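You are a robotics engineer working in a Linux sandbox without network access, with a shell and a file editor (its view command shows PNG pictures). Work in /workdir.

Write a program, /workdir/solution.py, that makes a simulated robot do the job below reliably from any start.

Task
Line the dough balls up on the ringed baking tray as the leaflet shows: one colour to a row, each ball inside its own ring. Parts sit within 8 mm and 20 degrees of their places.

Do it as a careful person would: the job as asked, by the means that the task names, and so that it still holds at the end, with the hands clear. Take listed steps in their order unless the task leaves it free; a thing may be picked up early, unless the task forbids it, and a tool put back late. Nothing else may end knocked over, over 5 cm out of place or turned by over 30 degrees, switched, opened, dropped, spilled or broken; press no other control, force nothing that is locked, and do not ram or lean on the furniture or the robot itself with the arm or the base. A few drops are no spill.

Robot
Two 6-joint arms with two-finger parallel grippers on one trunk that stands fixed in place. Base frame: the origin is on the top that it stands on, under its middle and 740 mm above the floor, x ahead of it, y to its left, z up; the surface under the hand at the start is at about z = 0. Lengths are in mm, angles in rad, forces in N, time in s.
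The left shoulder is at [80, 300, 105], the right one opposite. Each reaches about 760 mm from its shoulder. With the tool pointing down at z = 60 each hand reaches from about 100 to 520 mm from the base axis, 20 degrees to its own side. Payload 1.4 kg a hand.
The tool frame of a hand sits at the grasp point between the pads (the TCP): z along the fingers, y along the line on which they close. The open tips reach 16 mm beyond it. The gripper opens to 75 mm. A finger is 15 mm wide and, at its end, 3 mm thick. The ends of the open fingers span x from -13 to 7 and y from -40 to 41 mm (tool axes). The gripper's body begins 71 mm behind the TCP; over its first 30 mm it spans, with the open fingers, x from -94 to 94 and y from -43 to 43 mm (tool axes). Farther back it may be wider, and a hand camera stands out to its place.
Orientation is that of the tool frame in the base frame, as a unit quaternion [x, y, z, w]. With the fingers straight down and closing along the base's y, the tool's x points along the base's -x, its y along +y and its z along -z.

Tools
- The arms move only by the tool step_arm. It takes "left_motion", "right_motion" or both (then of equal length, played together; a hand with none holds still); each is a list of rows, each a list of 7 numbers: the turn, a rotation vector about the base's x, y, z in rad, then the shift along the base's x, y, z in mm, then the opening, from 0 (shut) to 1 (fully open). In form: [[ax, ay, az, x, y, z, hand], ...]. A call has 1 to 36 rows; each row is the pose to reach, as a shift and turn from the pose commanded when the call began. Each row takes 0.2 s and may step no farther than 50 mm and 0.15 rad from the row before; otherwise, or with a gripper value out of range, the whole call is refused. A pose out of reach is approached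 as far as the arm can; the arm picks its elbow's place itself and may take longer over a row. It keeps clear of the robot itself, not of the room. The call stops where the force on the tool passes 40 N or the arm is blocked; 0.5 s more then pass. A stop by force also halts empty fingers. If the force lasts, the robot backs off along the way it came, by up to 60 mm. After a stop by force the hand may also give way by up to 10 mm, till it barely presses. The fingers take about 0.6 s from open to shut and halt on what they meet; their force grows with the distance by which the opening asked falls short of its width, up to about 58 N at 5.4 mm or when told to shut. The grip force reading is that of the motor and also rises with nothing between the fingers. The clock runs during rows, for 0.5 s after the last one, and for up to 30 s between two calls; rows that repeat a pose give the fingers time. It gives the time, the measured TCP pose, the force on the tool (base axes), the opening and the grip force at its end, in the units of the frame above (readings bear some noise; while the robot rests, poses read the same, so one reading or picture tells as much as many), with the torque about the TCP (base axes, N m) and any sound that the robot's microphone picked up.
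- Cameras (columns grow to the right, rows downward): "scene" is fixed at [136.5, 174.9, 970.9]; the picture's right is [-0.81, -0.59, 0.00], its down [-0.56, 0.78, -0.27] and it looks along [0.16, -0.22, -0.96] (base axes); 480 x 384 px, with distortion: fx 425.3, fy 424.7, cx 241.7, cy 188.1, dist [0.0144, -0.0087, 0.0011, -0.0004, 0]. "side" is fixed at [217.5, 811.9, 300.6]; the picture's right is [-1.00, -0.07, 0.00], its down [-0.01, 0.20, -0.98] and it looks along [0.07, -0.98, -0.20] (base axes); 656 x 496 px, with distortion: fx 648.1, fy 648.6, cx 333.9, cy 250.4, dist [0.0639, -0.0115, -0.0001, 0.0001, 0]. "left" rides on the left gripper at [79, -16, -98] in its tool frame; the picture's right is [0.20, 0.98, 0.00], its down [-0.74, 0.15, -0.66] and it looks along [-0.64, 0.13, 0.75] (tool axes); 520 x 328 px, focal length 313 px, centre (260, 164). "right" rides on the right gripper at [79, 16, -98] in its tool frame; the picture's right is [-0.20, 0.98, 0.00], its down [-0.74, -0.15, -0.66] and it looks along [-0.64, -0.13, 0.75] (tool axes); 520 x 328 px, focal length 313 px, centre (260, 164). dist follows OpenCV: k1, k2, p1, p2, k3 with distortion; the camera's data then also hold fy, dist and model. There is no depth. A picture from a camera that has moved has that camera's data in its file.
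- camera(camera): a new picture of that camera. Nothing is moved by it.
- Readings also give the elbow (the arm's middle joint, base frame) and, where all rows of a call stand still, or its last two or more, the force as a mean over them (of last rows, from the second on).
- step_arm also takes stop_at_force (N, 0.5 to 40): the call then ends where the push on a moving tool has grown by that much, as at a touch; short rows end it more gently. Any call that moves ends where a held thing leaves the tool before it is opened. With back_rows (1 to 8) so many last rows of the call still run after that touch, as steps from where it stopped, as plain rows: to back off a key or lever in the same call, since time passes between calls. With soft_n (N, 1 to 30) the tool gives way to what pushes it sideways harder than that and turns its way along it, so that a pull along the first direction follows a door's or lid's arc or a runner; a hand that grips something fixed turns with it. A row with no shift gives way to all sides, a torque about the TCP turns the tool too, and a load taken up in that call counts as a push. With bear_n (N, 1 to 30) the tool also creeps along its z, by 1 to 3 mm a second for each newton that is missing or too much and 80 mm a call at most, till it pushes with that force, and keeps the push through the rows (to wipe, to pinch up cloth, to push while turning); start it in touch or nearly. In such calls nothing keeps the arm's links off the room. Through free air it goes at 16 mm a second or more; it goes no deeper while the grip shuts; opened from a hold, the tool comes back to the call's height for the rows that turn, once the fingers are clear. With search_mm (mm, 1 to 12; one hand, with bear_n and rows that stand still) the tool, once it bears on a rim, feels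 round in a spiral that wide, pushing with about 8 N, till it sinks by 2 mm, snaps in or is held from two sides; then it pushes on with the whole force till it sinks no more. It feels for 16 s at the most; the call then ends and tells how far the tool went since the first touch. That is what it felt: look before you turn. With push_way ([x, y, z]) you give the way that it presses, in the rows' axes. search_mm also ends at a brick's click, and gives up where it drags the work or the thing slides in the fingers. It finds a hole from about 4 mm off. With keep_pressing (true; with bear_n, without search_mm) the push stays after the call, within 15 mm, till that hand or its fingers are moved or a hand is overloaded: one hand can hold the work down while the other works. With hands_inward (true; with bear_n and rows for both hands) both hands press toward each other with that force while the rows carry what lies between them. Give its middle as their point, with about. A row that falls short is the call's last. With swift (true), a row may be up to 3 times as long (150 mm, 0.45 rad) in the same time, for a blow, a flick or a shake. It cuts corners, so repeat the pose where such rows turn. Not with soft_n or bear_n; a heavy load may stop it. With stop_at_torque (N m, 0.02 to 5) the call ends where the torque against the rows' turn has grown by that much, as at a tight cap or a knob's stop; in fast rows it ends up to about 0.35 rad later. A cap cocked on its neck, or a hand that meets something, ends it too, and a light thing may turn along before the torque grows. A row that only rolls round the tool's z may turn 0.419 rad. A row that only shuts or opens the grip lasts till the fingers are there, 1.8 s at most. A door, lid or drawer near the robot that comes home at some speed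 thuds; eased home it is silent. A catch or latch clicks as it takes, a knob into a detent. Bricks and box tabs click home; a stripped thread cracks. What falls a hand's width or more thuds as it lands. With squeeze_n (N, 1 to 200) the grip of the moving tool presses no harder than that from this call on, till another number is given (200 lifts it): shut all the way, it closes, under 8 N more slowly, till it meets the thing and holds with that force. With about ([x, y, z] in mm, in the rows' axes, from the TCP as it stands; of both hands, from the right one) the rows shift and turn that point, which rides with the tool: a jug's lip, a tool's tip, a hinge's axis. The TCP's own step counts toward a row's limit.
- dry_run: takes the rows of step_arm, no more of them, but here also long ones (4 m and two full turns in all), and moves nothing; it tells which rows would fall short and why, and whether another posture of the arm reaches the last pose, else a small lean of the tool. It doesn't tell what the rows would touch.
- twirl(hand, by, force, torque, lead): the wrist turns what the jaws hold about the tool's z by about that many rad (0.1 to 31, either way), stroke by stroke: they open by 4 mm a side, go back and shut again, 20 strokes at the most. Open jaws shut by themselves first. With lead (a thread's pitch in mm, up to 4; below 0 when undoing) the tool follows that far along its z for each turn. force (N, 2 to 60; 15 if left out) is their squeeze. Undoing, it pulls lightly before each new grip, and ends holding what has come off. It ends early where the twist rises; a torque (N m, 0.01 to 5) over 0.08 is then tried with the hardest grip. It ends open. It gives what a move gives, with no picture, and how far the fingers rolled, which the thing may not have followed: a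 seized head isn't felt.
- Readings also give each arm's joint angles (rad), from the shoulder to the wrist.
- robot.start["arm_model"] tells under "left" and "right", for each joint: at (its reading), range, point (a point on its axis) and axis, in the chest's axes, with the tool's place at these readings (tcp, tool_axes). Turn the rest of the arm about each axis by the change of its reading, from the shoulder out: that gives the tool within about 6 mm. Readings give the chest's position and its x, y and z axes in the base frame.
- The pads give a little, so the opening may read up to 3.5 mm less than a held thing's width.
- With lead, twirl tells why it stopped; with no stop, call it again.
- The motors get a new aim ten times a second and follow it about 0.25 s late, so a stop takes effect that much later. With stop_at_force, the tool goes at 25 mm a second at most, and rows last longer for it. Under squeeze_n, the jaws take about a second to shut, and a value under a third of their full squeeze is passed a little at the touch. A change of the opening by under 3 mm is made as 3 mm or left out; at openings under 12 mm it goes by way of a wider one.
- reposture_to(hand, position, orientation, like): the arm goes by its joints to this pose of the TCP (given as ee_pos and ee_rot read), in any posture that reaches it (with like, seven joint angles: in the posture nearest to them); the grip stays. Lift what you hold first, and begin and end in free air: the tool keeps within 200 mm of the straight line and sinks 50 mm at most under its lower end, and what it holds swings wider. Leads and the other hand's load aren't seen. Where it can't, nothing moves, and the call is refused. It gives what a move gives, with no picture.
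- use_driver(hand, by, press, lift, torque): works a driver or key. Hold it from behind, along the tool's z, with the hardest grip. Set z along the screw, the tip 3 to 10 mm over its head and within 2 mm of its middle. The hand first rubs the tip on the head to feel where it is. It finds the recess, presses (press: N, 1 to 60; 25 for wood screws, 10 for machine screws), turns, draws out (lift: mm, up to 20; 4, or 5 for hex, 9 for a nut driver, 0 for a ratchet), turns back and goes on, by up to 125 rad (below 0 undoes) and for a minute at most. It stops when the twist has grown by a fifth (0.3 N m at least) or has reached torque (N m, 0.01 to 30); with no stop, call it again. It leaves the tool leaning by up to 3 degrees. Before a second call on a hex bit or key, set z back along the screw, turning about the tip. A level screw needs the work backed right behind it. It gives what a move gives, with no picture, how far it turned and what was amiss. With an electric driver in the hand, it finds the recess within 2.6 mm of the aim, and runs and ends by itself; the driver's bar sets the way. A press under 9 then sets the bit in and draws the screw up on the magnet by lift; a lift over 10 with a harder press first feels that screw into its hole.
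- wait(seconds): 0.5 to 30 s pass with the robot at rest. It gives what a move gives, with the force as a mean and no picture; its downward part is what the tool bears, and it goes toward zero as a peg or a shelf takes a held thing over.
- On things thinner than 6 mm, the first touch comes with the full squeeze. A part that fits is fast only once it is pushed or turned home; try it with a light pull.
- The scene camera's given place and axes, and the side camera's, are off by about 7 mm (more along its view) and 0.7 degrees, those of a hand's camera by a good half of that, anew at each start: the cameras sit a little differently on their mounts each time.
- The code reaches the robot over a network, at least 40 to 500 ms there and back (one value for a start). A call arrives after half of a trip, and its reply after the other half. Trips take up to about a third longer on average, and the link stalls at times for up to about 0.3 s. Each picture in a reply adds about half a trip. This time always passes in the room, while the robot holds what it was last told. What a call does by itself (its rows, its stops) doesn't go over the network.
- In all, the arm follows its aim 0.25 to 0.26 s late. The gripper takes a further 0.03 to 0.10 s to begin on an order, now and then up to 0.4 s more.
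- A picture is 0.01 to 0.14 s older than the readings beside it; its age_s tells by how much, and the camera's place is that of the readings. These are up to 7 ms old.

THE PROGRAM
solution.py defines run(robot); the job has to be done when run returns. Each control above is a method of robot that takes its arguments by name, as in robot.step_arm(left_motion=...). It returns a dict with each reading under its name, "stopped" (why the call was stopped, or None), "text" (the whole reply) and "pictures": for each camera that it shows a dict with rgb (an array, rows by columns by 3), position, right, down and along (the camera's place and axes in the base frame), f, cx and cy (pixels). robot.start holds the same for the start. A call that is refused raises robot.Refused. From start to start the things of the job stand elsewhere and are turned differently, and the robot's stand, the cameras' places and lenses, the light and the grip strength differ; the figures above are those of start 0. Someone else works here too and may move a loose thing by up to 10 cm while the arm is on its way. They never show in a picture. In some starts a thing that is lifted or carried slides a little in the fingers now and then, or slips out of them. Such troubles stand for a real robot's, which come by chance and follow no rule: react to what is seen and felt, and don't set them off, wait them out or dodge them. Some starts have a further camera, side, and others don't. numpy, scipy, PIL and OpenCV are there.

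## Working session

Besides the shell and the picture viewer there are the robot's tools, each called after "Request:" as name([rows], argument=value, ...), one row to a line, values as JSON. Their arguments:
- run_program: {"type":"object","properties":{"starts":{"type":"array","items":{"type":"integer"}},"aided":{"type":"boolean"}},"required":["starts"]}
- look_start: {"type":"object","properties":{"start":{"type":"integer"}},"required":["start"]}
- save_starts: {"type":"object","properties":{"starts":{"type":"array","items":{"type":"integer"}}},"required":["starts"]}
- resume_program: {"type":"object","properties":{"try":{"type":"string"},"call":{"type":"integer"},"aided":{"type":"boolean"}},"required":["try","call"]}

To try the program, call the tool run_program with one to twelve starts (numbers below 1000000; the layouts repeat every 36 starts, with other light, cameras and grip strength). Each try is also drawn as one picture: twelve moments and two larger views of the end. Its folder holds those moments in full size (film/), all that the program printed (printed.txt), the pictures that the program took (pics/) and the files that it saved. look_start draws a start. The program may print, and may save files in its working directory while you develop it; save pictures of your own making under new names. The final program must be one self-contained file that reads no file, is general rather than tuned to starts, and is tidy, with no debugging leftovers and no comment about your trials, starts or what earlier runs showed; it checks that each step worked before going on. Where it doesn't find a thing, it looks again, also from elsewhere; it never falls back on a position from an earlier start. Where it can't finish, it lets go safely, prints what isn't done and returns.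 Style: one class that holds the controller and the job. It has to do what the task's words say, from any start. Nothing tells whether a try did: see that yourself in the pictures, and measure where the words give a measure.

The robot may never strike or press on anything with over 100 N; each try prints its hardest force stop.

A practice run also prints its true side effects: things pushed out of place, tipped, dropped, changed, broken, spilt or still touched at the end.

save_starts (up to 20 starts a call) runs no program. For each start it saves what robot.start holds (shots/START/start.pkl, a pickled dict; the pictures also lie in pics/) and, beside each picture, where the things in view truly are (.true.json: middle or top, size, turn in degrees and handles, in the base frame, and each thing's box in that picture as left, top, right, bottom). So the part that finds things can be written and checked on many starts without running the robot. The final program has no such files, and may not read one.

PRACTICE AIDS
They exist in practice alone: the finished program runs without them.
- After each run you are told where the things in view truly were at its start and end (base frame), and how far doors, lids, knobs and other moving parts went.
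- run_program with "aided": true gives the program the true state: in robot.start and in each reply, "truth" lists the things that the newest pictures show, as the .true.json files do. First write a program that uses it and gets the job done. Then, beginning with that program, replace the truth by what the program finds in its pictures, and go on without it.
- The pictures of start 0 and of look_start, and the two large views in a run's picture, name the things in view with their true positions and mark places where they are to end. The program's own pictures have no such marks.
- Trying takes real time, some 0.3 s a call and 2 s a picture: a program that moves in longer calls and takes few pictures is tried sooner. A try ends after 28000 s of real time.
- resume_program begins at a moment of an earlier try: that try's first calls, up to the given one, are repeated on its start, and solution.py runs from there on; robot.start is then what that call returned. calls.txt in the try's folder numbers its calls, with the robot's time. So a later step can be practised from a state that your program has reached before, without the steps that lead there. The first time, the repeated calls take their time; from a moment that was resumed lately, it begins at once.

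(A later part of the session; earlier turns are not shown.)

View /workdir/dev/s0.png

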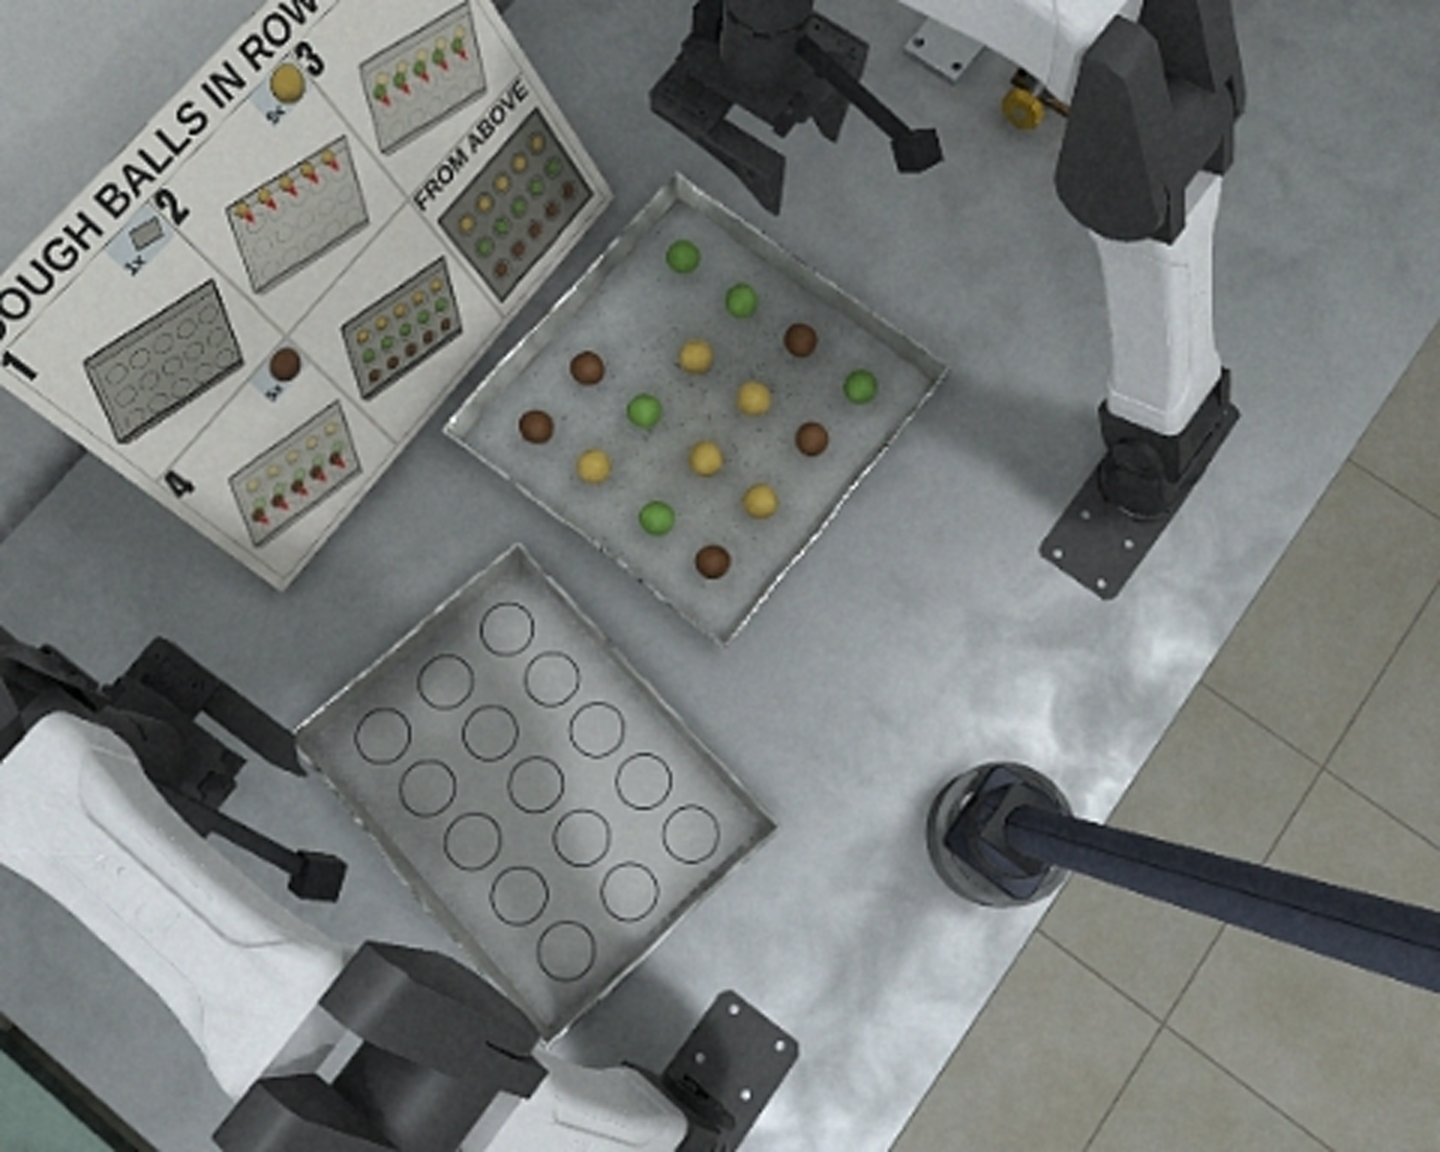

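View /workdir/dev/m0.png

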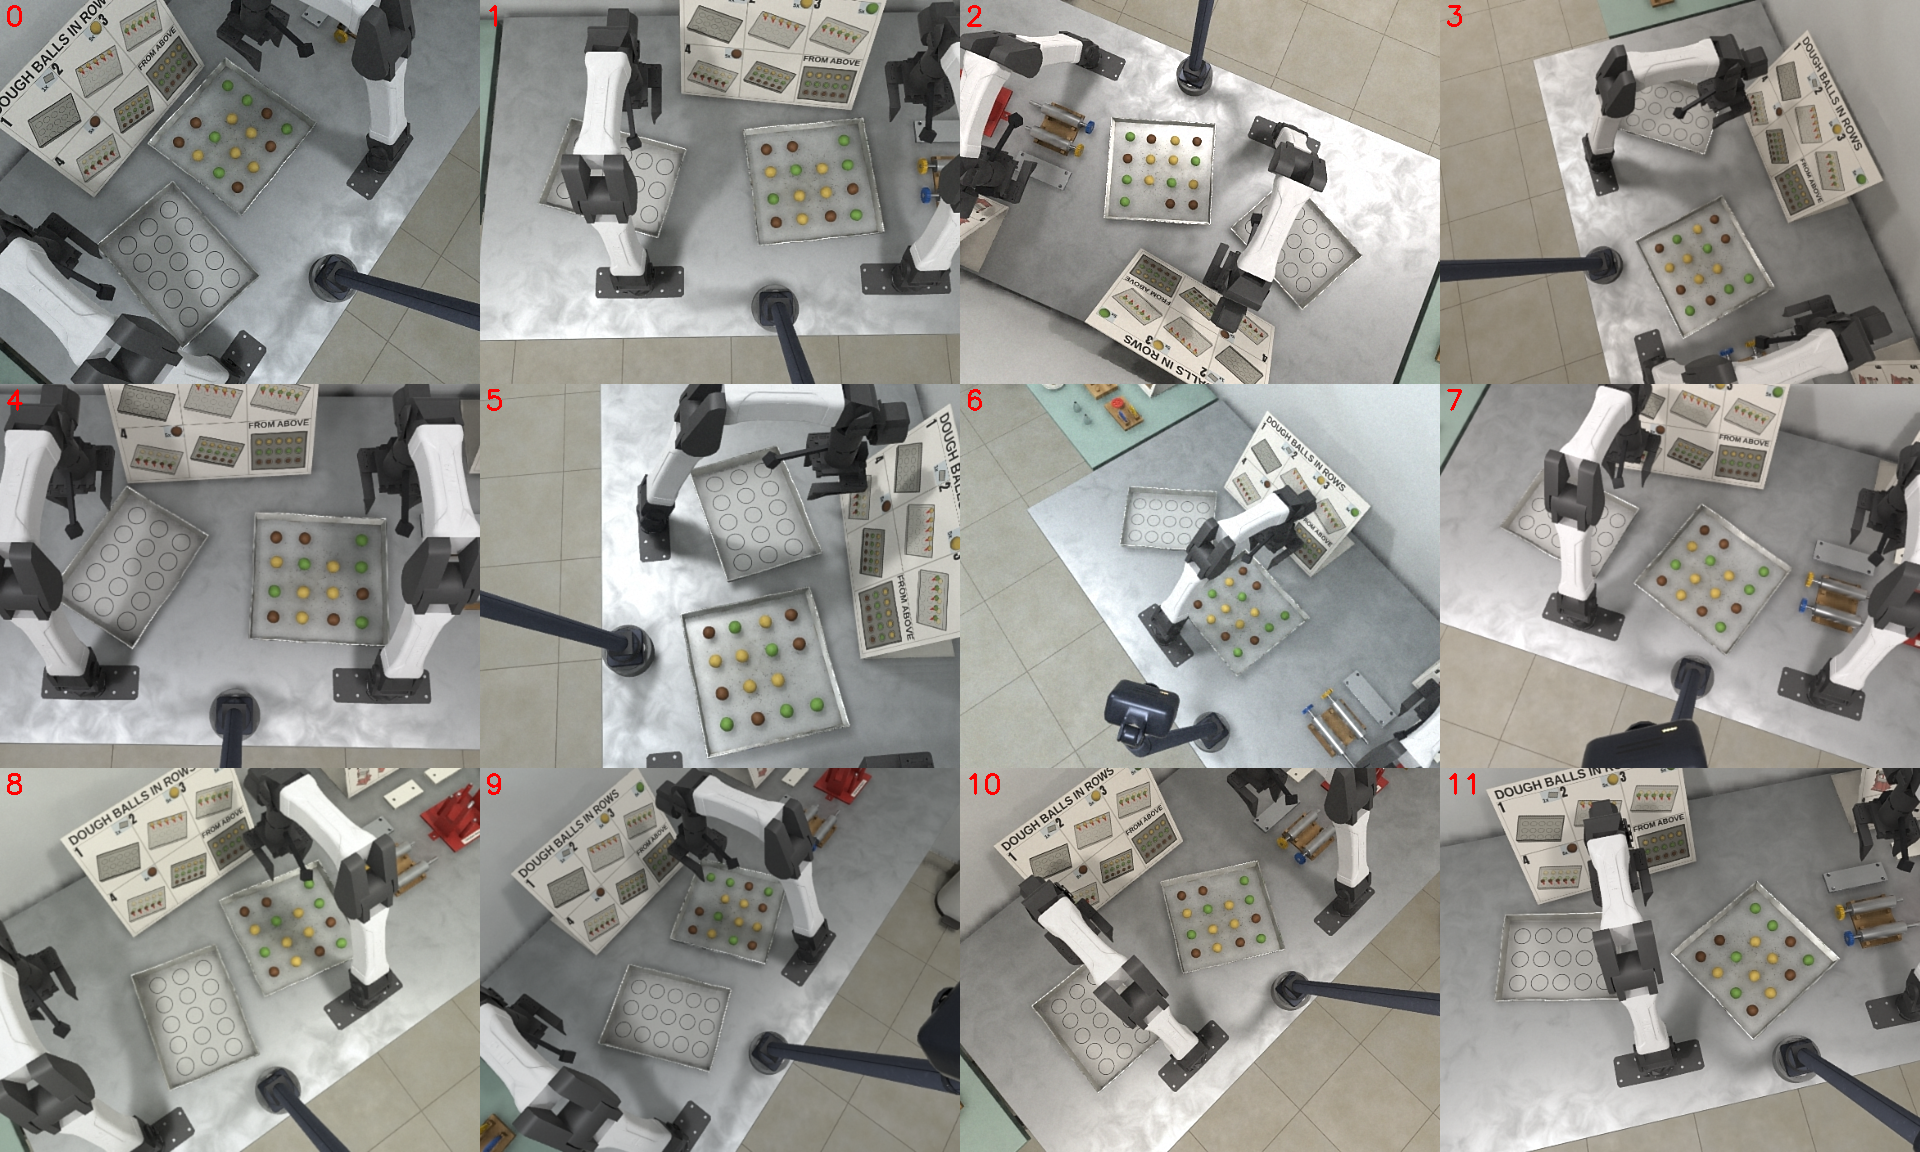

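View /workdir/dev/m1.png

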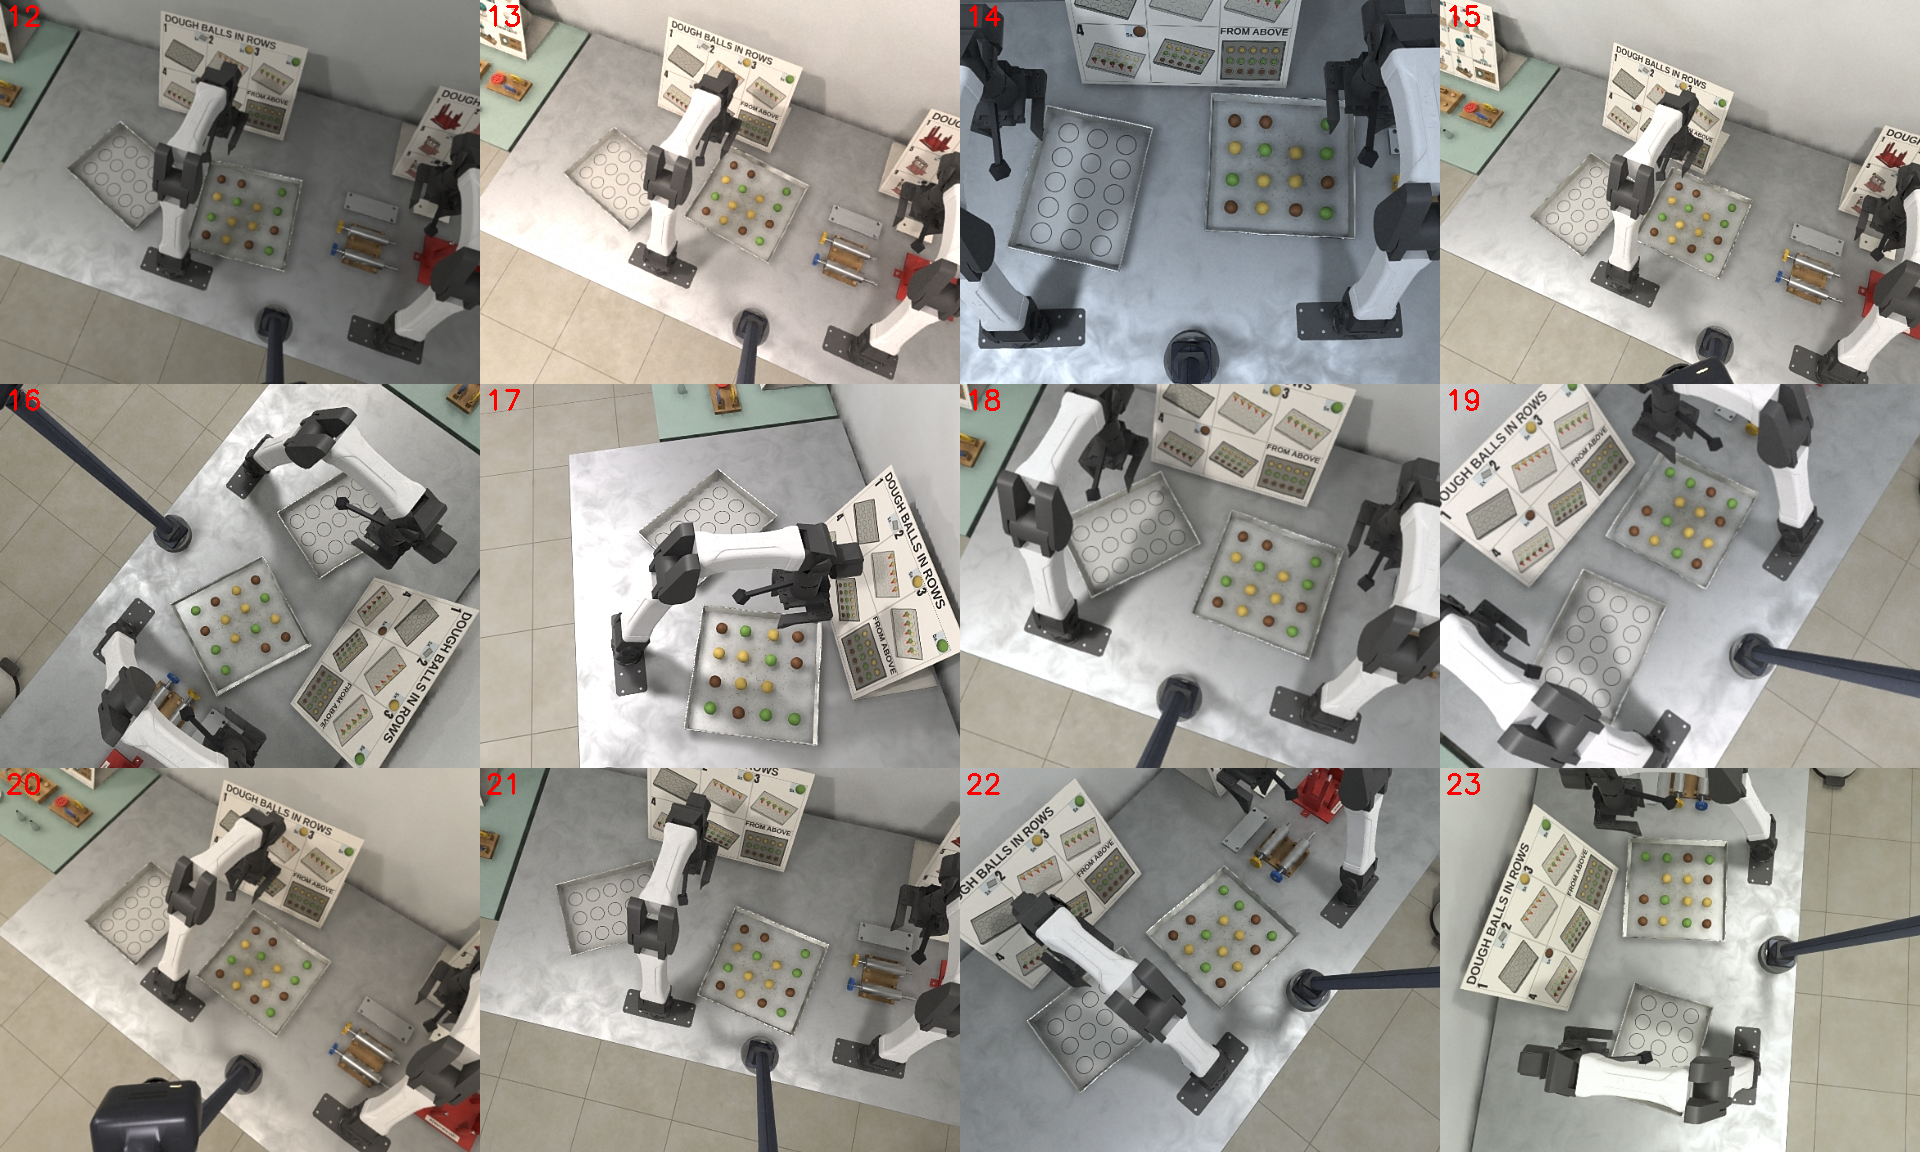

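View /workdir/dev/m2.png

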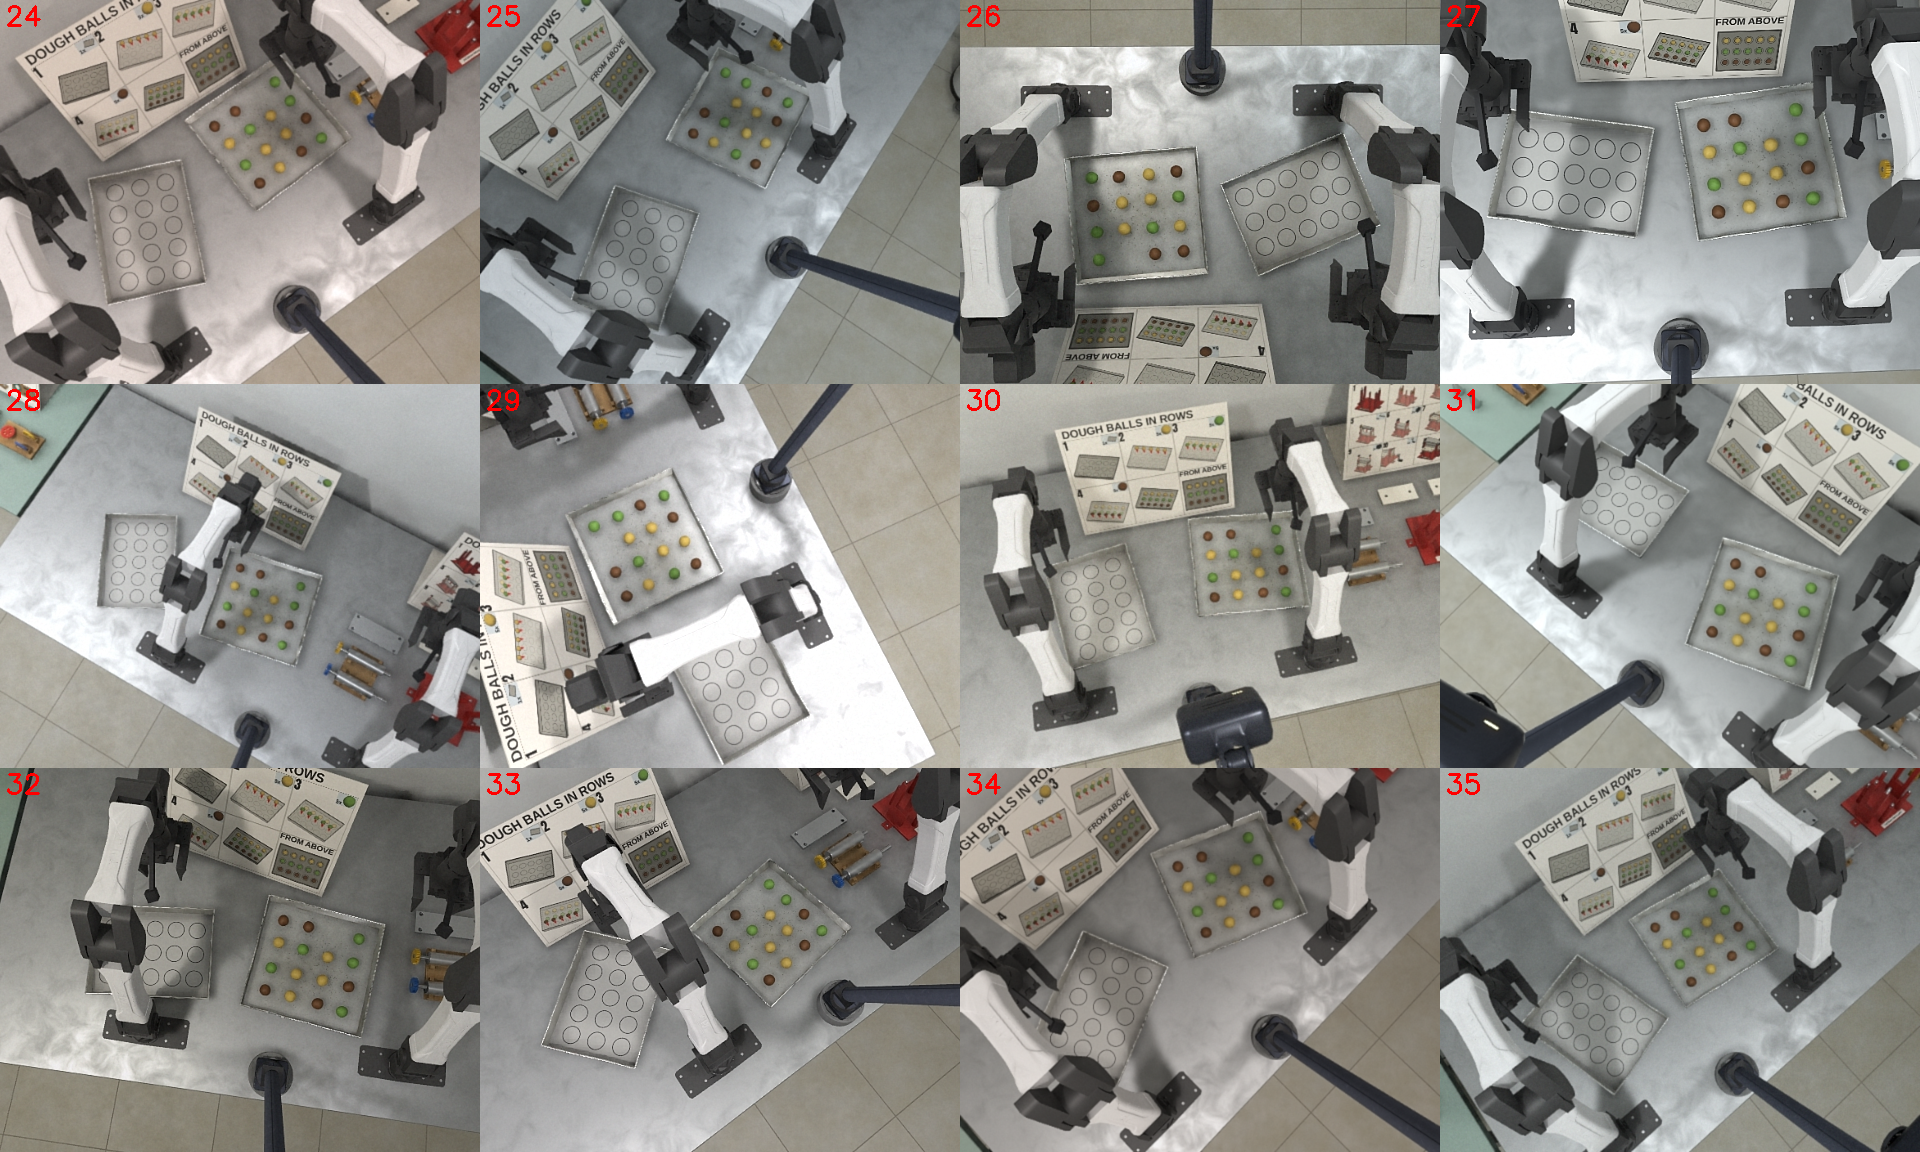

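Request:
look_start(start=4)

```text
t: 0.0
left_ee_pos: [399.7, 296.1, 129.7]
left_ee_rot: [-0.003, 1.0, -0.005, 0.005]
left_contact_force: [-0.8, 0.7, -0.5]
left_ft_torque: [0.01, 0.0, 0.0]
left_grip_width: 75.0
left_grasp_force: 0.0
left_joint angles: [0.005, 0.433, 0.0, 1.276, 1.424, 1.56, 0.012]
left_elbow: [190.9, 299.0, 345.0]
right_ee_pos: [399.3, -296.6, 130.7]
right_ee_rot: [0.004, 1.0, 0.003, 0.004]
right_contact_force: [0.2, 0.3, 0.2]
right_ft_torque: [0.0, 0.0, -0.04]
right_grip_width: 75.0
right_grasp_force: 0.1
right_joint angles: [0.005, 0.433, 0.0, 1.272, 1.429, 1.564, 0.014]
right_elbow: [191.2, -298.9, 345.0]
chest position: [-0.0, -0.0, 105.1]
chest axes: [[1.0, 0.0, 0.0], [0.0, 1.0, 0.0], [0.0, 0.0, 1.0]]
pictures: runs/003_start4/pics/000_scene.png, runs/003_start4/pics/000_right.png, runs/003_start4/pics/000_left.png, runs/003_start4/pics/000_side.png
```

View /workdir/runs/003_start4/pics/000_scene.png

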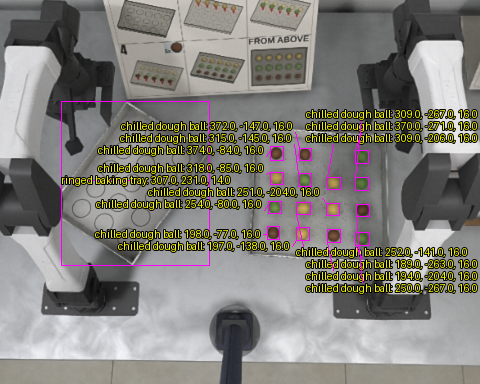

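```bash
cd /workdir; cat > dev/mont2.py <<'E'
import pickle,cv2,numpy as np,json
def load(i): return pickle.load(open(f'shots/{i}/start.pkl','rb'))
ims=[]
for i in [1,2,3,6,7,8,12,17,20]:
    im=load(i)['pictures']['side']['rgb'][...,::-1].copy()
    cv2.putText(im,str(i),(5,25),0,0.9,(0,0,255),2)
    ims.append(im)
cv2.imwrite(f'dev/m0.png',np.vstack([np.hstack(ims[r*3:r*3+3]) for r in range(3)]))
for i in range(36):
    s=load(i); p=s['pictures']
    print(i,s['left_ee_pos'],p['side']['position'],p['scene']['f'],p['left']['f'],p['left']['cx'],p['left'].get('dist'))
E
python3 dev/mont2.py
```

```text
0 [399.6, 296.4, 130.0] [217.5 811.9 300.6] 425.3 313.0 260.0 None
1 [399.9, 296.7, 132.1] [-434.6 -395.6  447.3] 463.3 313.0 260.0 None
2 [399.2, 296.7, 128.4] [ 123.7 1363.8  597.6] 397.3 313.0 260.0 None
3 [396.8, 296.1, 131.3] [-584.3 1038.8  500.7] 370.8 313.0 260.0 None
4 [399.7, 296.1, 129.7] [   98.9 -1146.7   361.7] 482.5 313.0 260.0 None
5 [399.1, 296.7, 134.1] [-297.3  740.7  338. ] 480.6 313.0 260.0 None
6 [400.0, 296.4, 115.0] [-144.3 1143.8  458.9] 518.2 313.0 260.0 None
7 [399.8, 296.3, 110.9] [ 394.4 1318.1  636.6] 422.5 313.0 260.0 None
8 [399.6, 296.7, 134.5] [-419.8  847.7  633. ] 414.2 313.0 260.0 None
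9 [399.5, 296.6, 130.1] [-462.8  827.1  450.6] 360.4 313.0 260.0 None
10 [399.5, 296.7, 131.0] [ 153.6 -762.8  321.6] 388.1 313.0 260.0 None
11 [399.8, 296.5, 130.4] [ 237.4 1076.   456.7] 464.8 313.0 260.0 None
12 [399.6, 296.1, 123.9] [ -25.6 1504.5  401.5] 391.8 313.0 260.0 None
13 [399.4, 296.5, 130.3] [ 155.7 1159.9  441. ] 379.2 313.0 260.0 None
14 [399.8, 296.6, 134.1] [ 109.2 1110.2  606.4] 508.4 313.0 260.0 None
15 [399.5, 296.6, 130.5] [  23.3 1051.   570.3] 369.1 313.0 260.0 None
16 [399.7, 296.3, 124.7] [  -46.6 -1029.1   548. ] 373.4 313.0 260.0 None
17 [399.8, 296.4, 123.2] [-280.5 1457.4  479.7] 518.2 313.0 260.0 None
18 [400.0, 296.2, 119.9] [ 182.6 -735.8  483.3] 421.9 313.0 260.0 None
19 [399.6, 296.8, 130.2] [ -209.5 -1005.8   512. ] 421.4 313.0 260.0 None
20 [399.5, 296.5, 112.1] [-553.1 -748.5  715.4] 381.8 313.0 260.0 None
21 [399.8, 297.0, 118.0] [-168.4 -588.9  576.7] 402.1 313.0 260.0 None
22 [399.0, 296.2, 119.4] [ 178.3 -712.3  484.6] 404.8 313.0 260.0 None
23 [399.7, 296.4, 129.7] [-270.4 -968.7  472.2] 382.8 313.0 260.0 None
24 [399.3, 296.7, 131.5] [-467.   843.5  510.4] 423.0 313.0 260.0 None
25 [399.7, 296.9, 130.2] [-312.6 1000.6  574.3] 420.7 313.0 260.0 None
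26 [399.6, 296.1, 130.3] [ -100.5 -1011.1   591.9] 455.4 313.0 260.0 None
27 [399.3, 296.5, 130.4] [  32.  -681.2  493.5] 509.4 313.0 260.0 None
28 [399.7, 296.6, 116.2] [-113.9 1104.5  332.9] 518.2 313.0 260.0 None
29 [399.6, 296.3, 130.2] [-351.8 -480.1  447.9] 454.6 313.0 260.0 None
30 [399.9, 296.7, 119.2] [-213.8 -983.2  583.9] 518.2 313.0 260.0 None
31 [399.9, 296.3, 130.1] [ 133.7 -728.6  430.8] 426.2 313.0 260.0 None
32 [399.6, 296.6, 131.5] [-738.  -506.9  607.8] 441.5 313.0 260.0 None
33 [399.6, 296.3, 130.3] [-377.8 -493.9  434.6] 443.6 313.0 260.0 None
34 [399.4, 296.6, 130.1] [  87.  -767.6  383.1] 434.9 313.0 260.0 None
35 [399.7, 296.5, 131.1] [-538.5  887.1  372.5] 403.4 313.0 260.0 None
```

View /workdir/dev/m0.png

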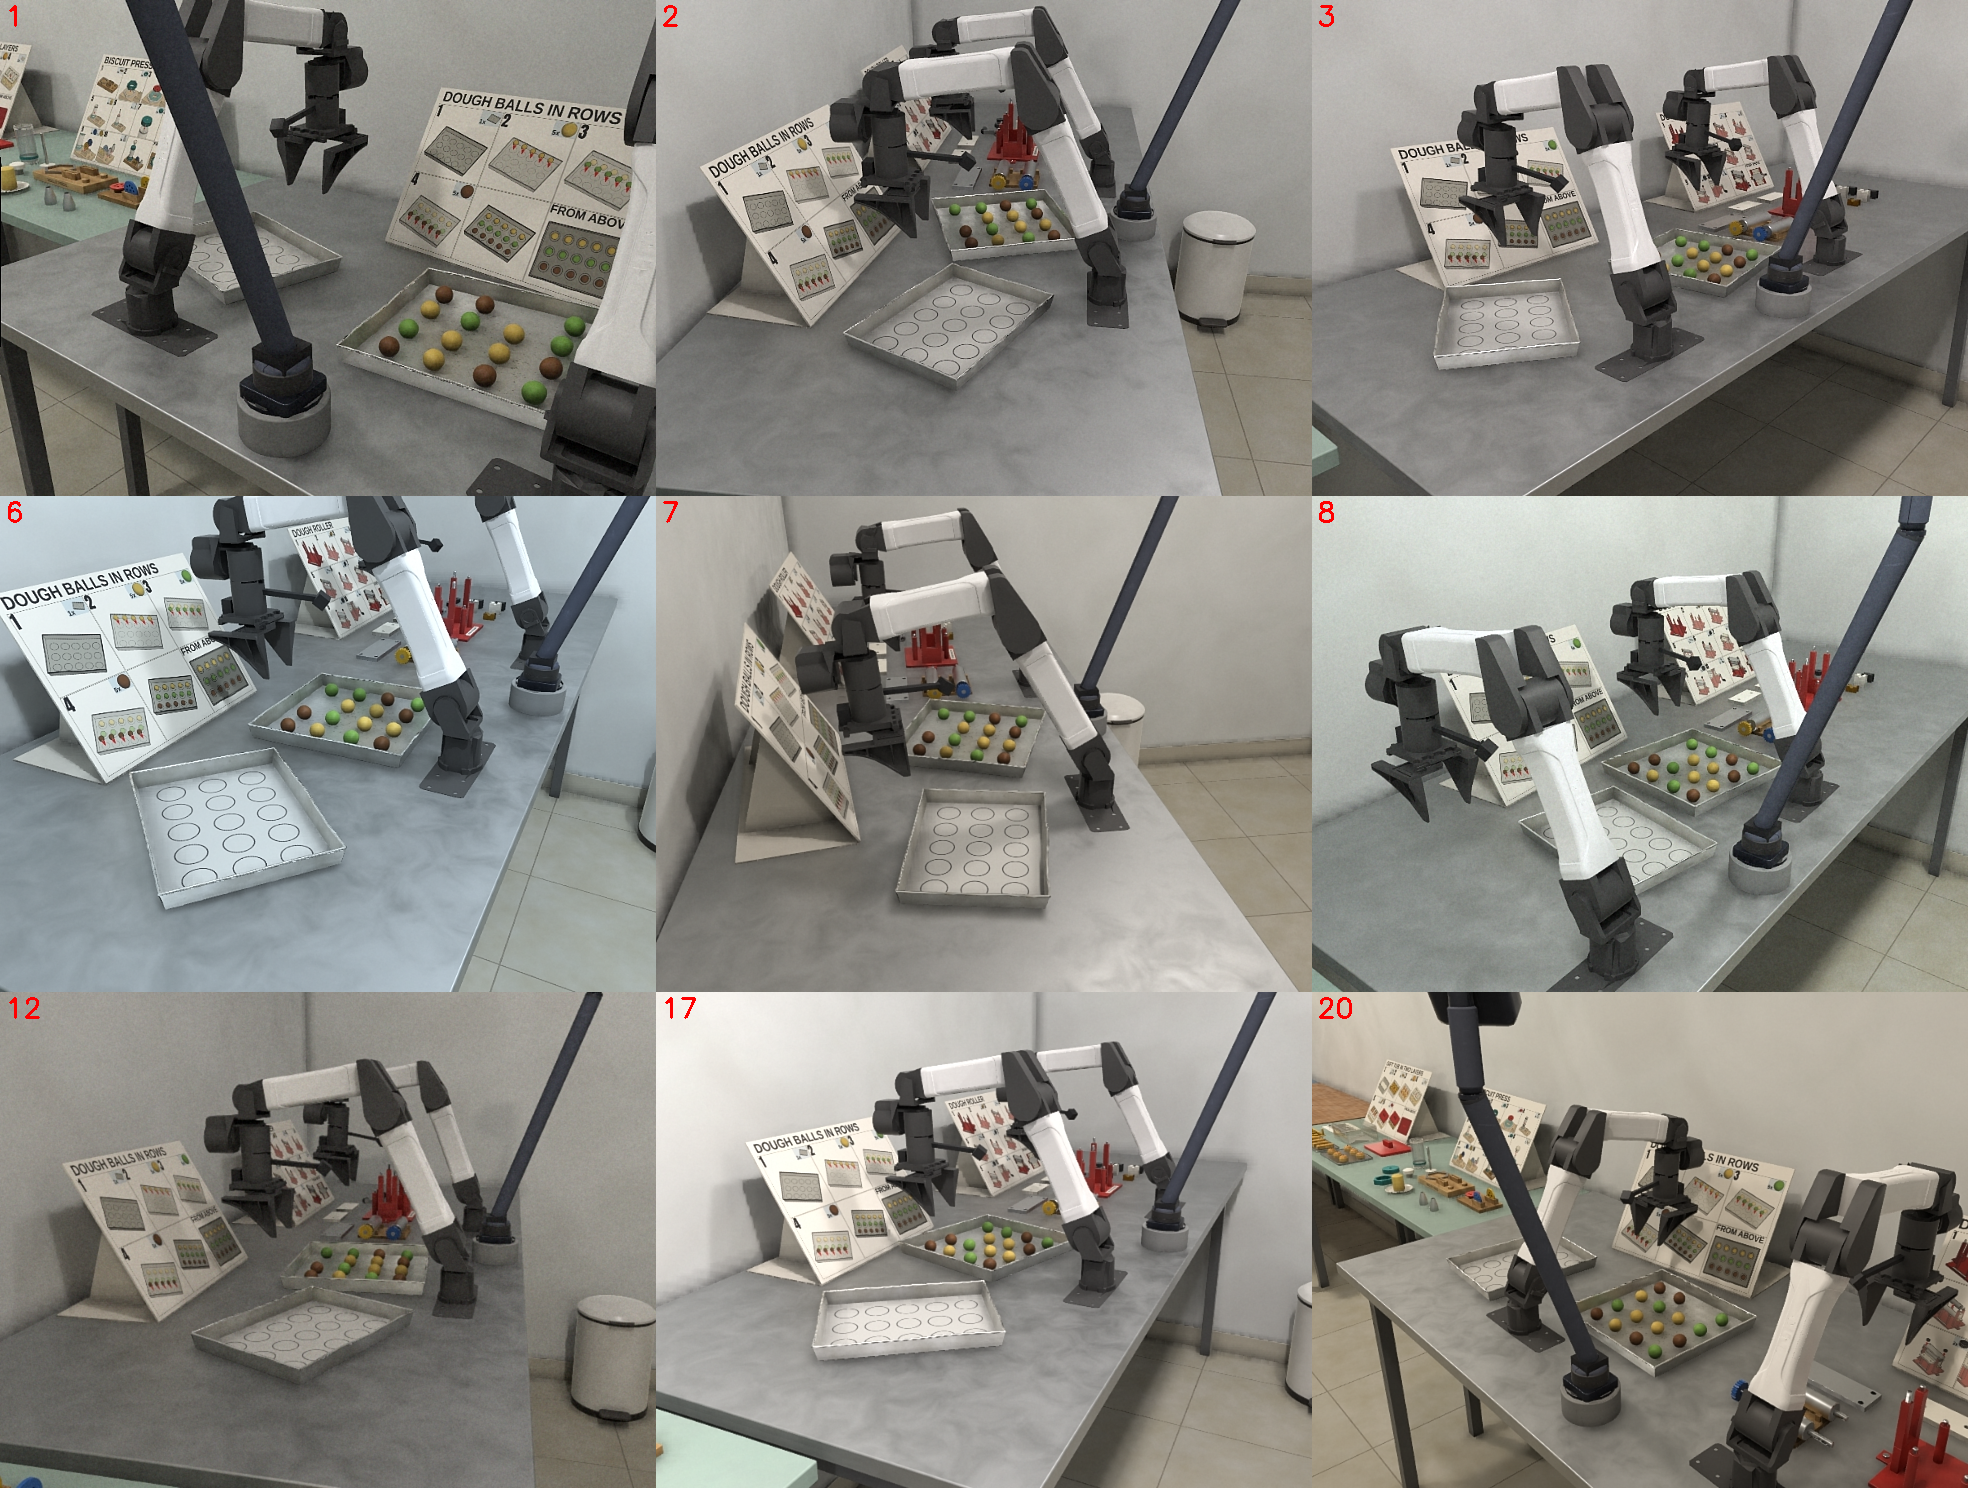

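```bash
cd /workdir; cat > solution.py <<'E'
import numpy as np, pickle, time
from scipy.spatial.transform import Rotation as Rot
LOG=[]
def run(robot):
    st={'r':robot.start,'g':{'left':1.0,'right':1.0}}
    def rec(tag,r):
        LOG.append((tag,r)); st['r']=r if 'left_ee_pos' in r else st['r']
        print(tag,r.get('t'),r.get('stopped'),r.get('left_ee_pos'),r.get('left_ee_rot'),r.get('left_contact_force'),r.get('left_grip_width'),r.get('left_grasp_force'),list(r.get('pictures',{})))
        return r
    cmd={'p':np.array(robot.start['left_ee_pos']),'R':Rot.from_quat(robot.start['left_ee_rot'])}
    def ori(p,tilt=0,roll=0):
        az=np.arctan2(p[1]-300,p[0]-60)
        return Rot.from_euler('z',az)*Rot.from_euler('y',-tilt)*Rot.from_quat([0,1,0,0])*Rot.from_euler('z',roll)
    def go(p,R=None,g=None,step=30,hold=1,**kw):
        p=np.array(p,float)
        R=ori(p) if R is None else R
        if g is not None: st['g']['left']=g
        d=p-cmd['p']; w=(R*cmd['R'].inv()).as_rotvec()
        n=int(max(1,np.ceil(np.linalg.norm(d)/step),np.ceil(np.linalg.norm(w)/0.12)))
        rows=[list(w*k/n)+list(d*k/n)+[st['g']['left']] for k in range(1,n+1)]
        rows+= [rows[-1]]*hold
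        t=time.time()
        r=robot.step_arm(left_motion=[[float(x) for x in q] for q in rows],**kw)
        cmd['p']=p; cmd['R']=R
        rec(f'go {p.round(1)}',r)
        print('   err',(np.array(r['left_ee_pos'])-p).round(1),np.degrees((Rot.from_quat(r['left_ee_rot'])*R.inv()).as_rotvec()).round(1),'real',round(time.time()-t,1))
        return r
    def cam(n): return rec('cam '+n,robot.camera(camera=n))
    T=robot.start['truth']
    print(T if not isinstance(T,list) else T[:2])
    r=go([330,240,130]); print(r['text']); print(r.keys())
    r=cam('left'); print(r['text']); print(r.keys())
    print(robot.dry_run(left_motion=[[0,0,0,300,0,0,1]]))
    go([330,240,80]); cam('left')
    go([307,231,50],g=0.6); cam('left')
    go([307,231,35],g=0.36,hold=3); cam('left')
    for d in ([2,0,0],[4,0,0],[6,0,0],[4,0,0],[2,0,0],[0,0,0],[0,2,0],[0,4,0],[0,6,0],[0,4,0],[0,2,0],[0,0,0]):
        go(np.array([307,231,35])+d,R=ori([307,231]),hold=0); cam('left')
    go([307,231,90],g=0.0,hold=4); cam('left')
    go([254,-80,90],g=0.65); cam('left'); cam('scene')
    go([254,-80,55]); cam('left')
    go([254,-80,22]); cam('left')
    go([254,-80,22],g=0,squeeze_n=4,hold=6); cam('left')
    go([254,-80,70]); cam('left')
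    go([307,231,70]); cam('left')
    go([307,231,35]); cam('left')
    go([307,231,20]); cam('left')
    go([307,231,20],g=0.6,hold=3); cam('left')
    go([307,231,70]); cam('left'); cam('scene')
    pickle.dump(LOG,open('log.pkl','wb'))
E
```

```text
(no output)
```

Request:
run_program(starts=[4], aided=true)

```text
start 4: the program ran to its end; ended at 49 s after 57 calls; force stops 0; side effects: none; picture: runs/004_start4/film.png
truly, at the start (base frame, mm): ringed baking tray middle [307.0, 231.0, 14.0], turned -31.0 degrees; chilled dough ball middle [197.0, -138.0, 16.0], turned -13.0 degrees; chilled dough ball middle [318.0, -85.0, 16.0], turned 84.0 degrees; chilled dough ball middle [251.0, -204.0, 16.0], turned 131.0 degrees; chilled dough ball middle [309.0, -206.0, 16.0], turned -137.0 degrees; chilled dough ball middle [252.0, -141.0, 16.0], turned -91.0 degrees; chilled dough ball middle [370.0, -271.0, 16.0], turned -3.0 degrees; chilled dough ball middle [315.0, -145.0, 16.0], turned -160.0 degrees; chilled dough ball middle [309.0, -267.0, 16.0], turned -110.0 degrees; chilled dough ball middle [254.0, -80.0, 16.0], turned -173.0 degrees; chilled dough ball middle [189.0, -263.0, 16.0], turned -111.0 degrees; chilled dough ball middle [194.0, -204.0, 16.0], turned -89.0 degrees; chilled dough ball middle [250.0, -267.0, 16.0], turned -69.0 degrees; chilled dough ball middle [372.0, -147.0, 16.0], turned -19.0 degrees; chilled dough ball middle [198.0, -77.0, 16.0], turned 175.0 degrees; chilled dough ball middle [374.0, -84.0, 16.0], turned -45.0 degrees
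truly, at the end (base frame, mm): ringed baking tray middle [307.0, 231.0, 14.0], turned -31.0 degrees; chilled dough ball middle [197.0, -138.0, 16.0], turned -13.0 degrees; chilled dough ball middle [318.0, -85.0, 16.0], turned 84.0 degrees; chilled dough ball middle [251.0, -204.0, 16.0], turned 131.0 degrees; chilled dough ball middle [309.0, -206.0, 16.0], turned -137.0 degrees; chilled dough ball middle [252.0, -141.0, 16.0], turned -91.0 degrees; chilled dough ball middle [370.0, -271.0, 16.0], turned -3.0 degrees; chilled dough ball middle [315.0, -145.0, 16.0], turned -160.0 degrees; chilled dough ball middle [309.0, -267.0, 16.0], turned -110.0 degrees; chilled dough ball middle [307.0, 232.0, 16.0], turned -125.0 degrees; chilled dough ball middle [189.0, -263.0, 16.0], turned -111.0 degrees; chilled dough ball middle [194.0, -204.0, 16.0], turned -89.0 degrees; chilled dough ball middle [250.0, -267.0, 16.0], turned -69.0 degrees; chilled dough ball middle [372.0, -147.0, 16.0], turned -19.0 degrees; chilled dough ball middle [198.0, -77.0, 16.0], turned 175.0 degrees; chilled dough ball middle [375.0, -84.0, 16.0], turned -45.0 degrees
-0.5] real 0.4
cam left None None None None None None None ['left']
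go [307. 231.  90.] 24.8 None [306.0, 230.9, 89.1] [0.139, 0.99, -0.004, 0.0] [-0.6, 0.4, -1.4] 0.0 45.8 []
   err [-1.  -0.1 -0.9] [-0.5  0.1 -0.4] real 1.1
cam left None None None None None None None ['left']
go [254. -80.  90.] 28.1 None [254.7, -81.0, 89.1] [0.513, 0.858, -0.01, 0.009] [-2.4, 3.9, -0.6] 48.8 0.1 []
   err [ 0.7 -1.  -0.9] [-1.5 -0.3  1.2] real 1.2
cam left None None None None None None None ['left']
cam scene None None None None None None None ['scene']
go [254. -80.  55.] 30.1 None [250.9, -74.9, 52.1] [0.515, 0.857, 0.001, -0.008] [1.9, -4.7, 0.5] 48.8 0.1 []
   err [-3.1  5.1 -2.9] [0.6 0.7 0.9] real 0.6
cam left None None None None None None None ['left']
go [254. -80.  22.] 31.8 None [251.9, -75.7, 22.1] [0.515, 0.857, -0.001, -0.005] [1.7, -2.0, 0.7] 48.8 0.1 []
   err [-2.1  4.3  0.1] [0.2 0.5 0.9] real 0.7
cam left None None None None None None None ['left']
go [254. -80.  22.] 35.9 None [251.7, -76.2, 21.9] [0.516, 0.857, -0.003, -0.004] [-1.3, -1.1, 0.5] 21.2 6.4 []
   err [-2.3  3.8 -0.1] [-0.1  0.6  0.9] real 2.4
cam left None None None None None None None ['left']
go [254. -80.  70.] 37.6 None [251.7, -78.1, 64.7] [0.517, 0.856, -0.005, -0.001] [-0.7, 0.9, -1.7] 21.2 6.8 []
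   err [-2.3  1.9 -5.3] [-0.4  0.4  0.7] real 1.2
cam left None None None None None None None ['left']
go [307. 231.  70.] 41.1 None [306.5, 233.9, 68.7] [0.127, 0.992, 0.001, -0.004] [2.6, -0.8, 0.9] 21.2 7.3 []
   err [-0.5  2.9 -1.3] [0.2 0.4 1. ] real 2.1
cam left None None None None None None None ['left']
go [307. 231.  35.] 42.8 None [305.5, 234.8, 36.1] [0.129, 0.992, 0.0, -0.003] [-0.2, 0.2, 1.3] 21.2 7.4 []
   err [-1.5  3.8  1.1] [0.  0.3 0.8] real 1.1
cam left None None None None None None None ['left']
go [307. 231.  20.] 44.3 None [305.1, 234.3, 21.2] [0.129, 0.992, 0.0, -0.003] [0.9, -0.1, 1.5] 21.2 6.5 []
   err [-1.9  3.3  1.2] [0.  0.3 0.8] real 0.9
cam left None None None None None None None ['left']
go [307. 231.  20.] 46.5 None [305.5, 234.3, 19.8] [0.129, 0.992, 0.0, -0.001] [1.8, -0.2, 1.1] 45.2 0.1 []
   err [-1.5  3.3 -0.2] [0.  0.1 0.8] real 1.2
cam left None None None None None None None ['left']
go [307. 231.  70.] 48.4 None [307.9, 233.8, 66.5] [0.128, 0.992, -0.001, 0.004] [1.2, 0.5, -2.2] 45.2 0.0 []
   err [ 0.9  2.8 -3.5] [-0.2 -0.4  0.9] real 0.7
cam left None None None None None None None ['left']
cam scene None None None None None None None ['scene']
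```

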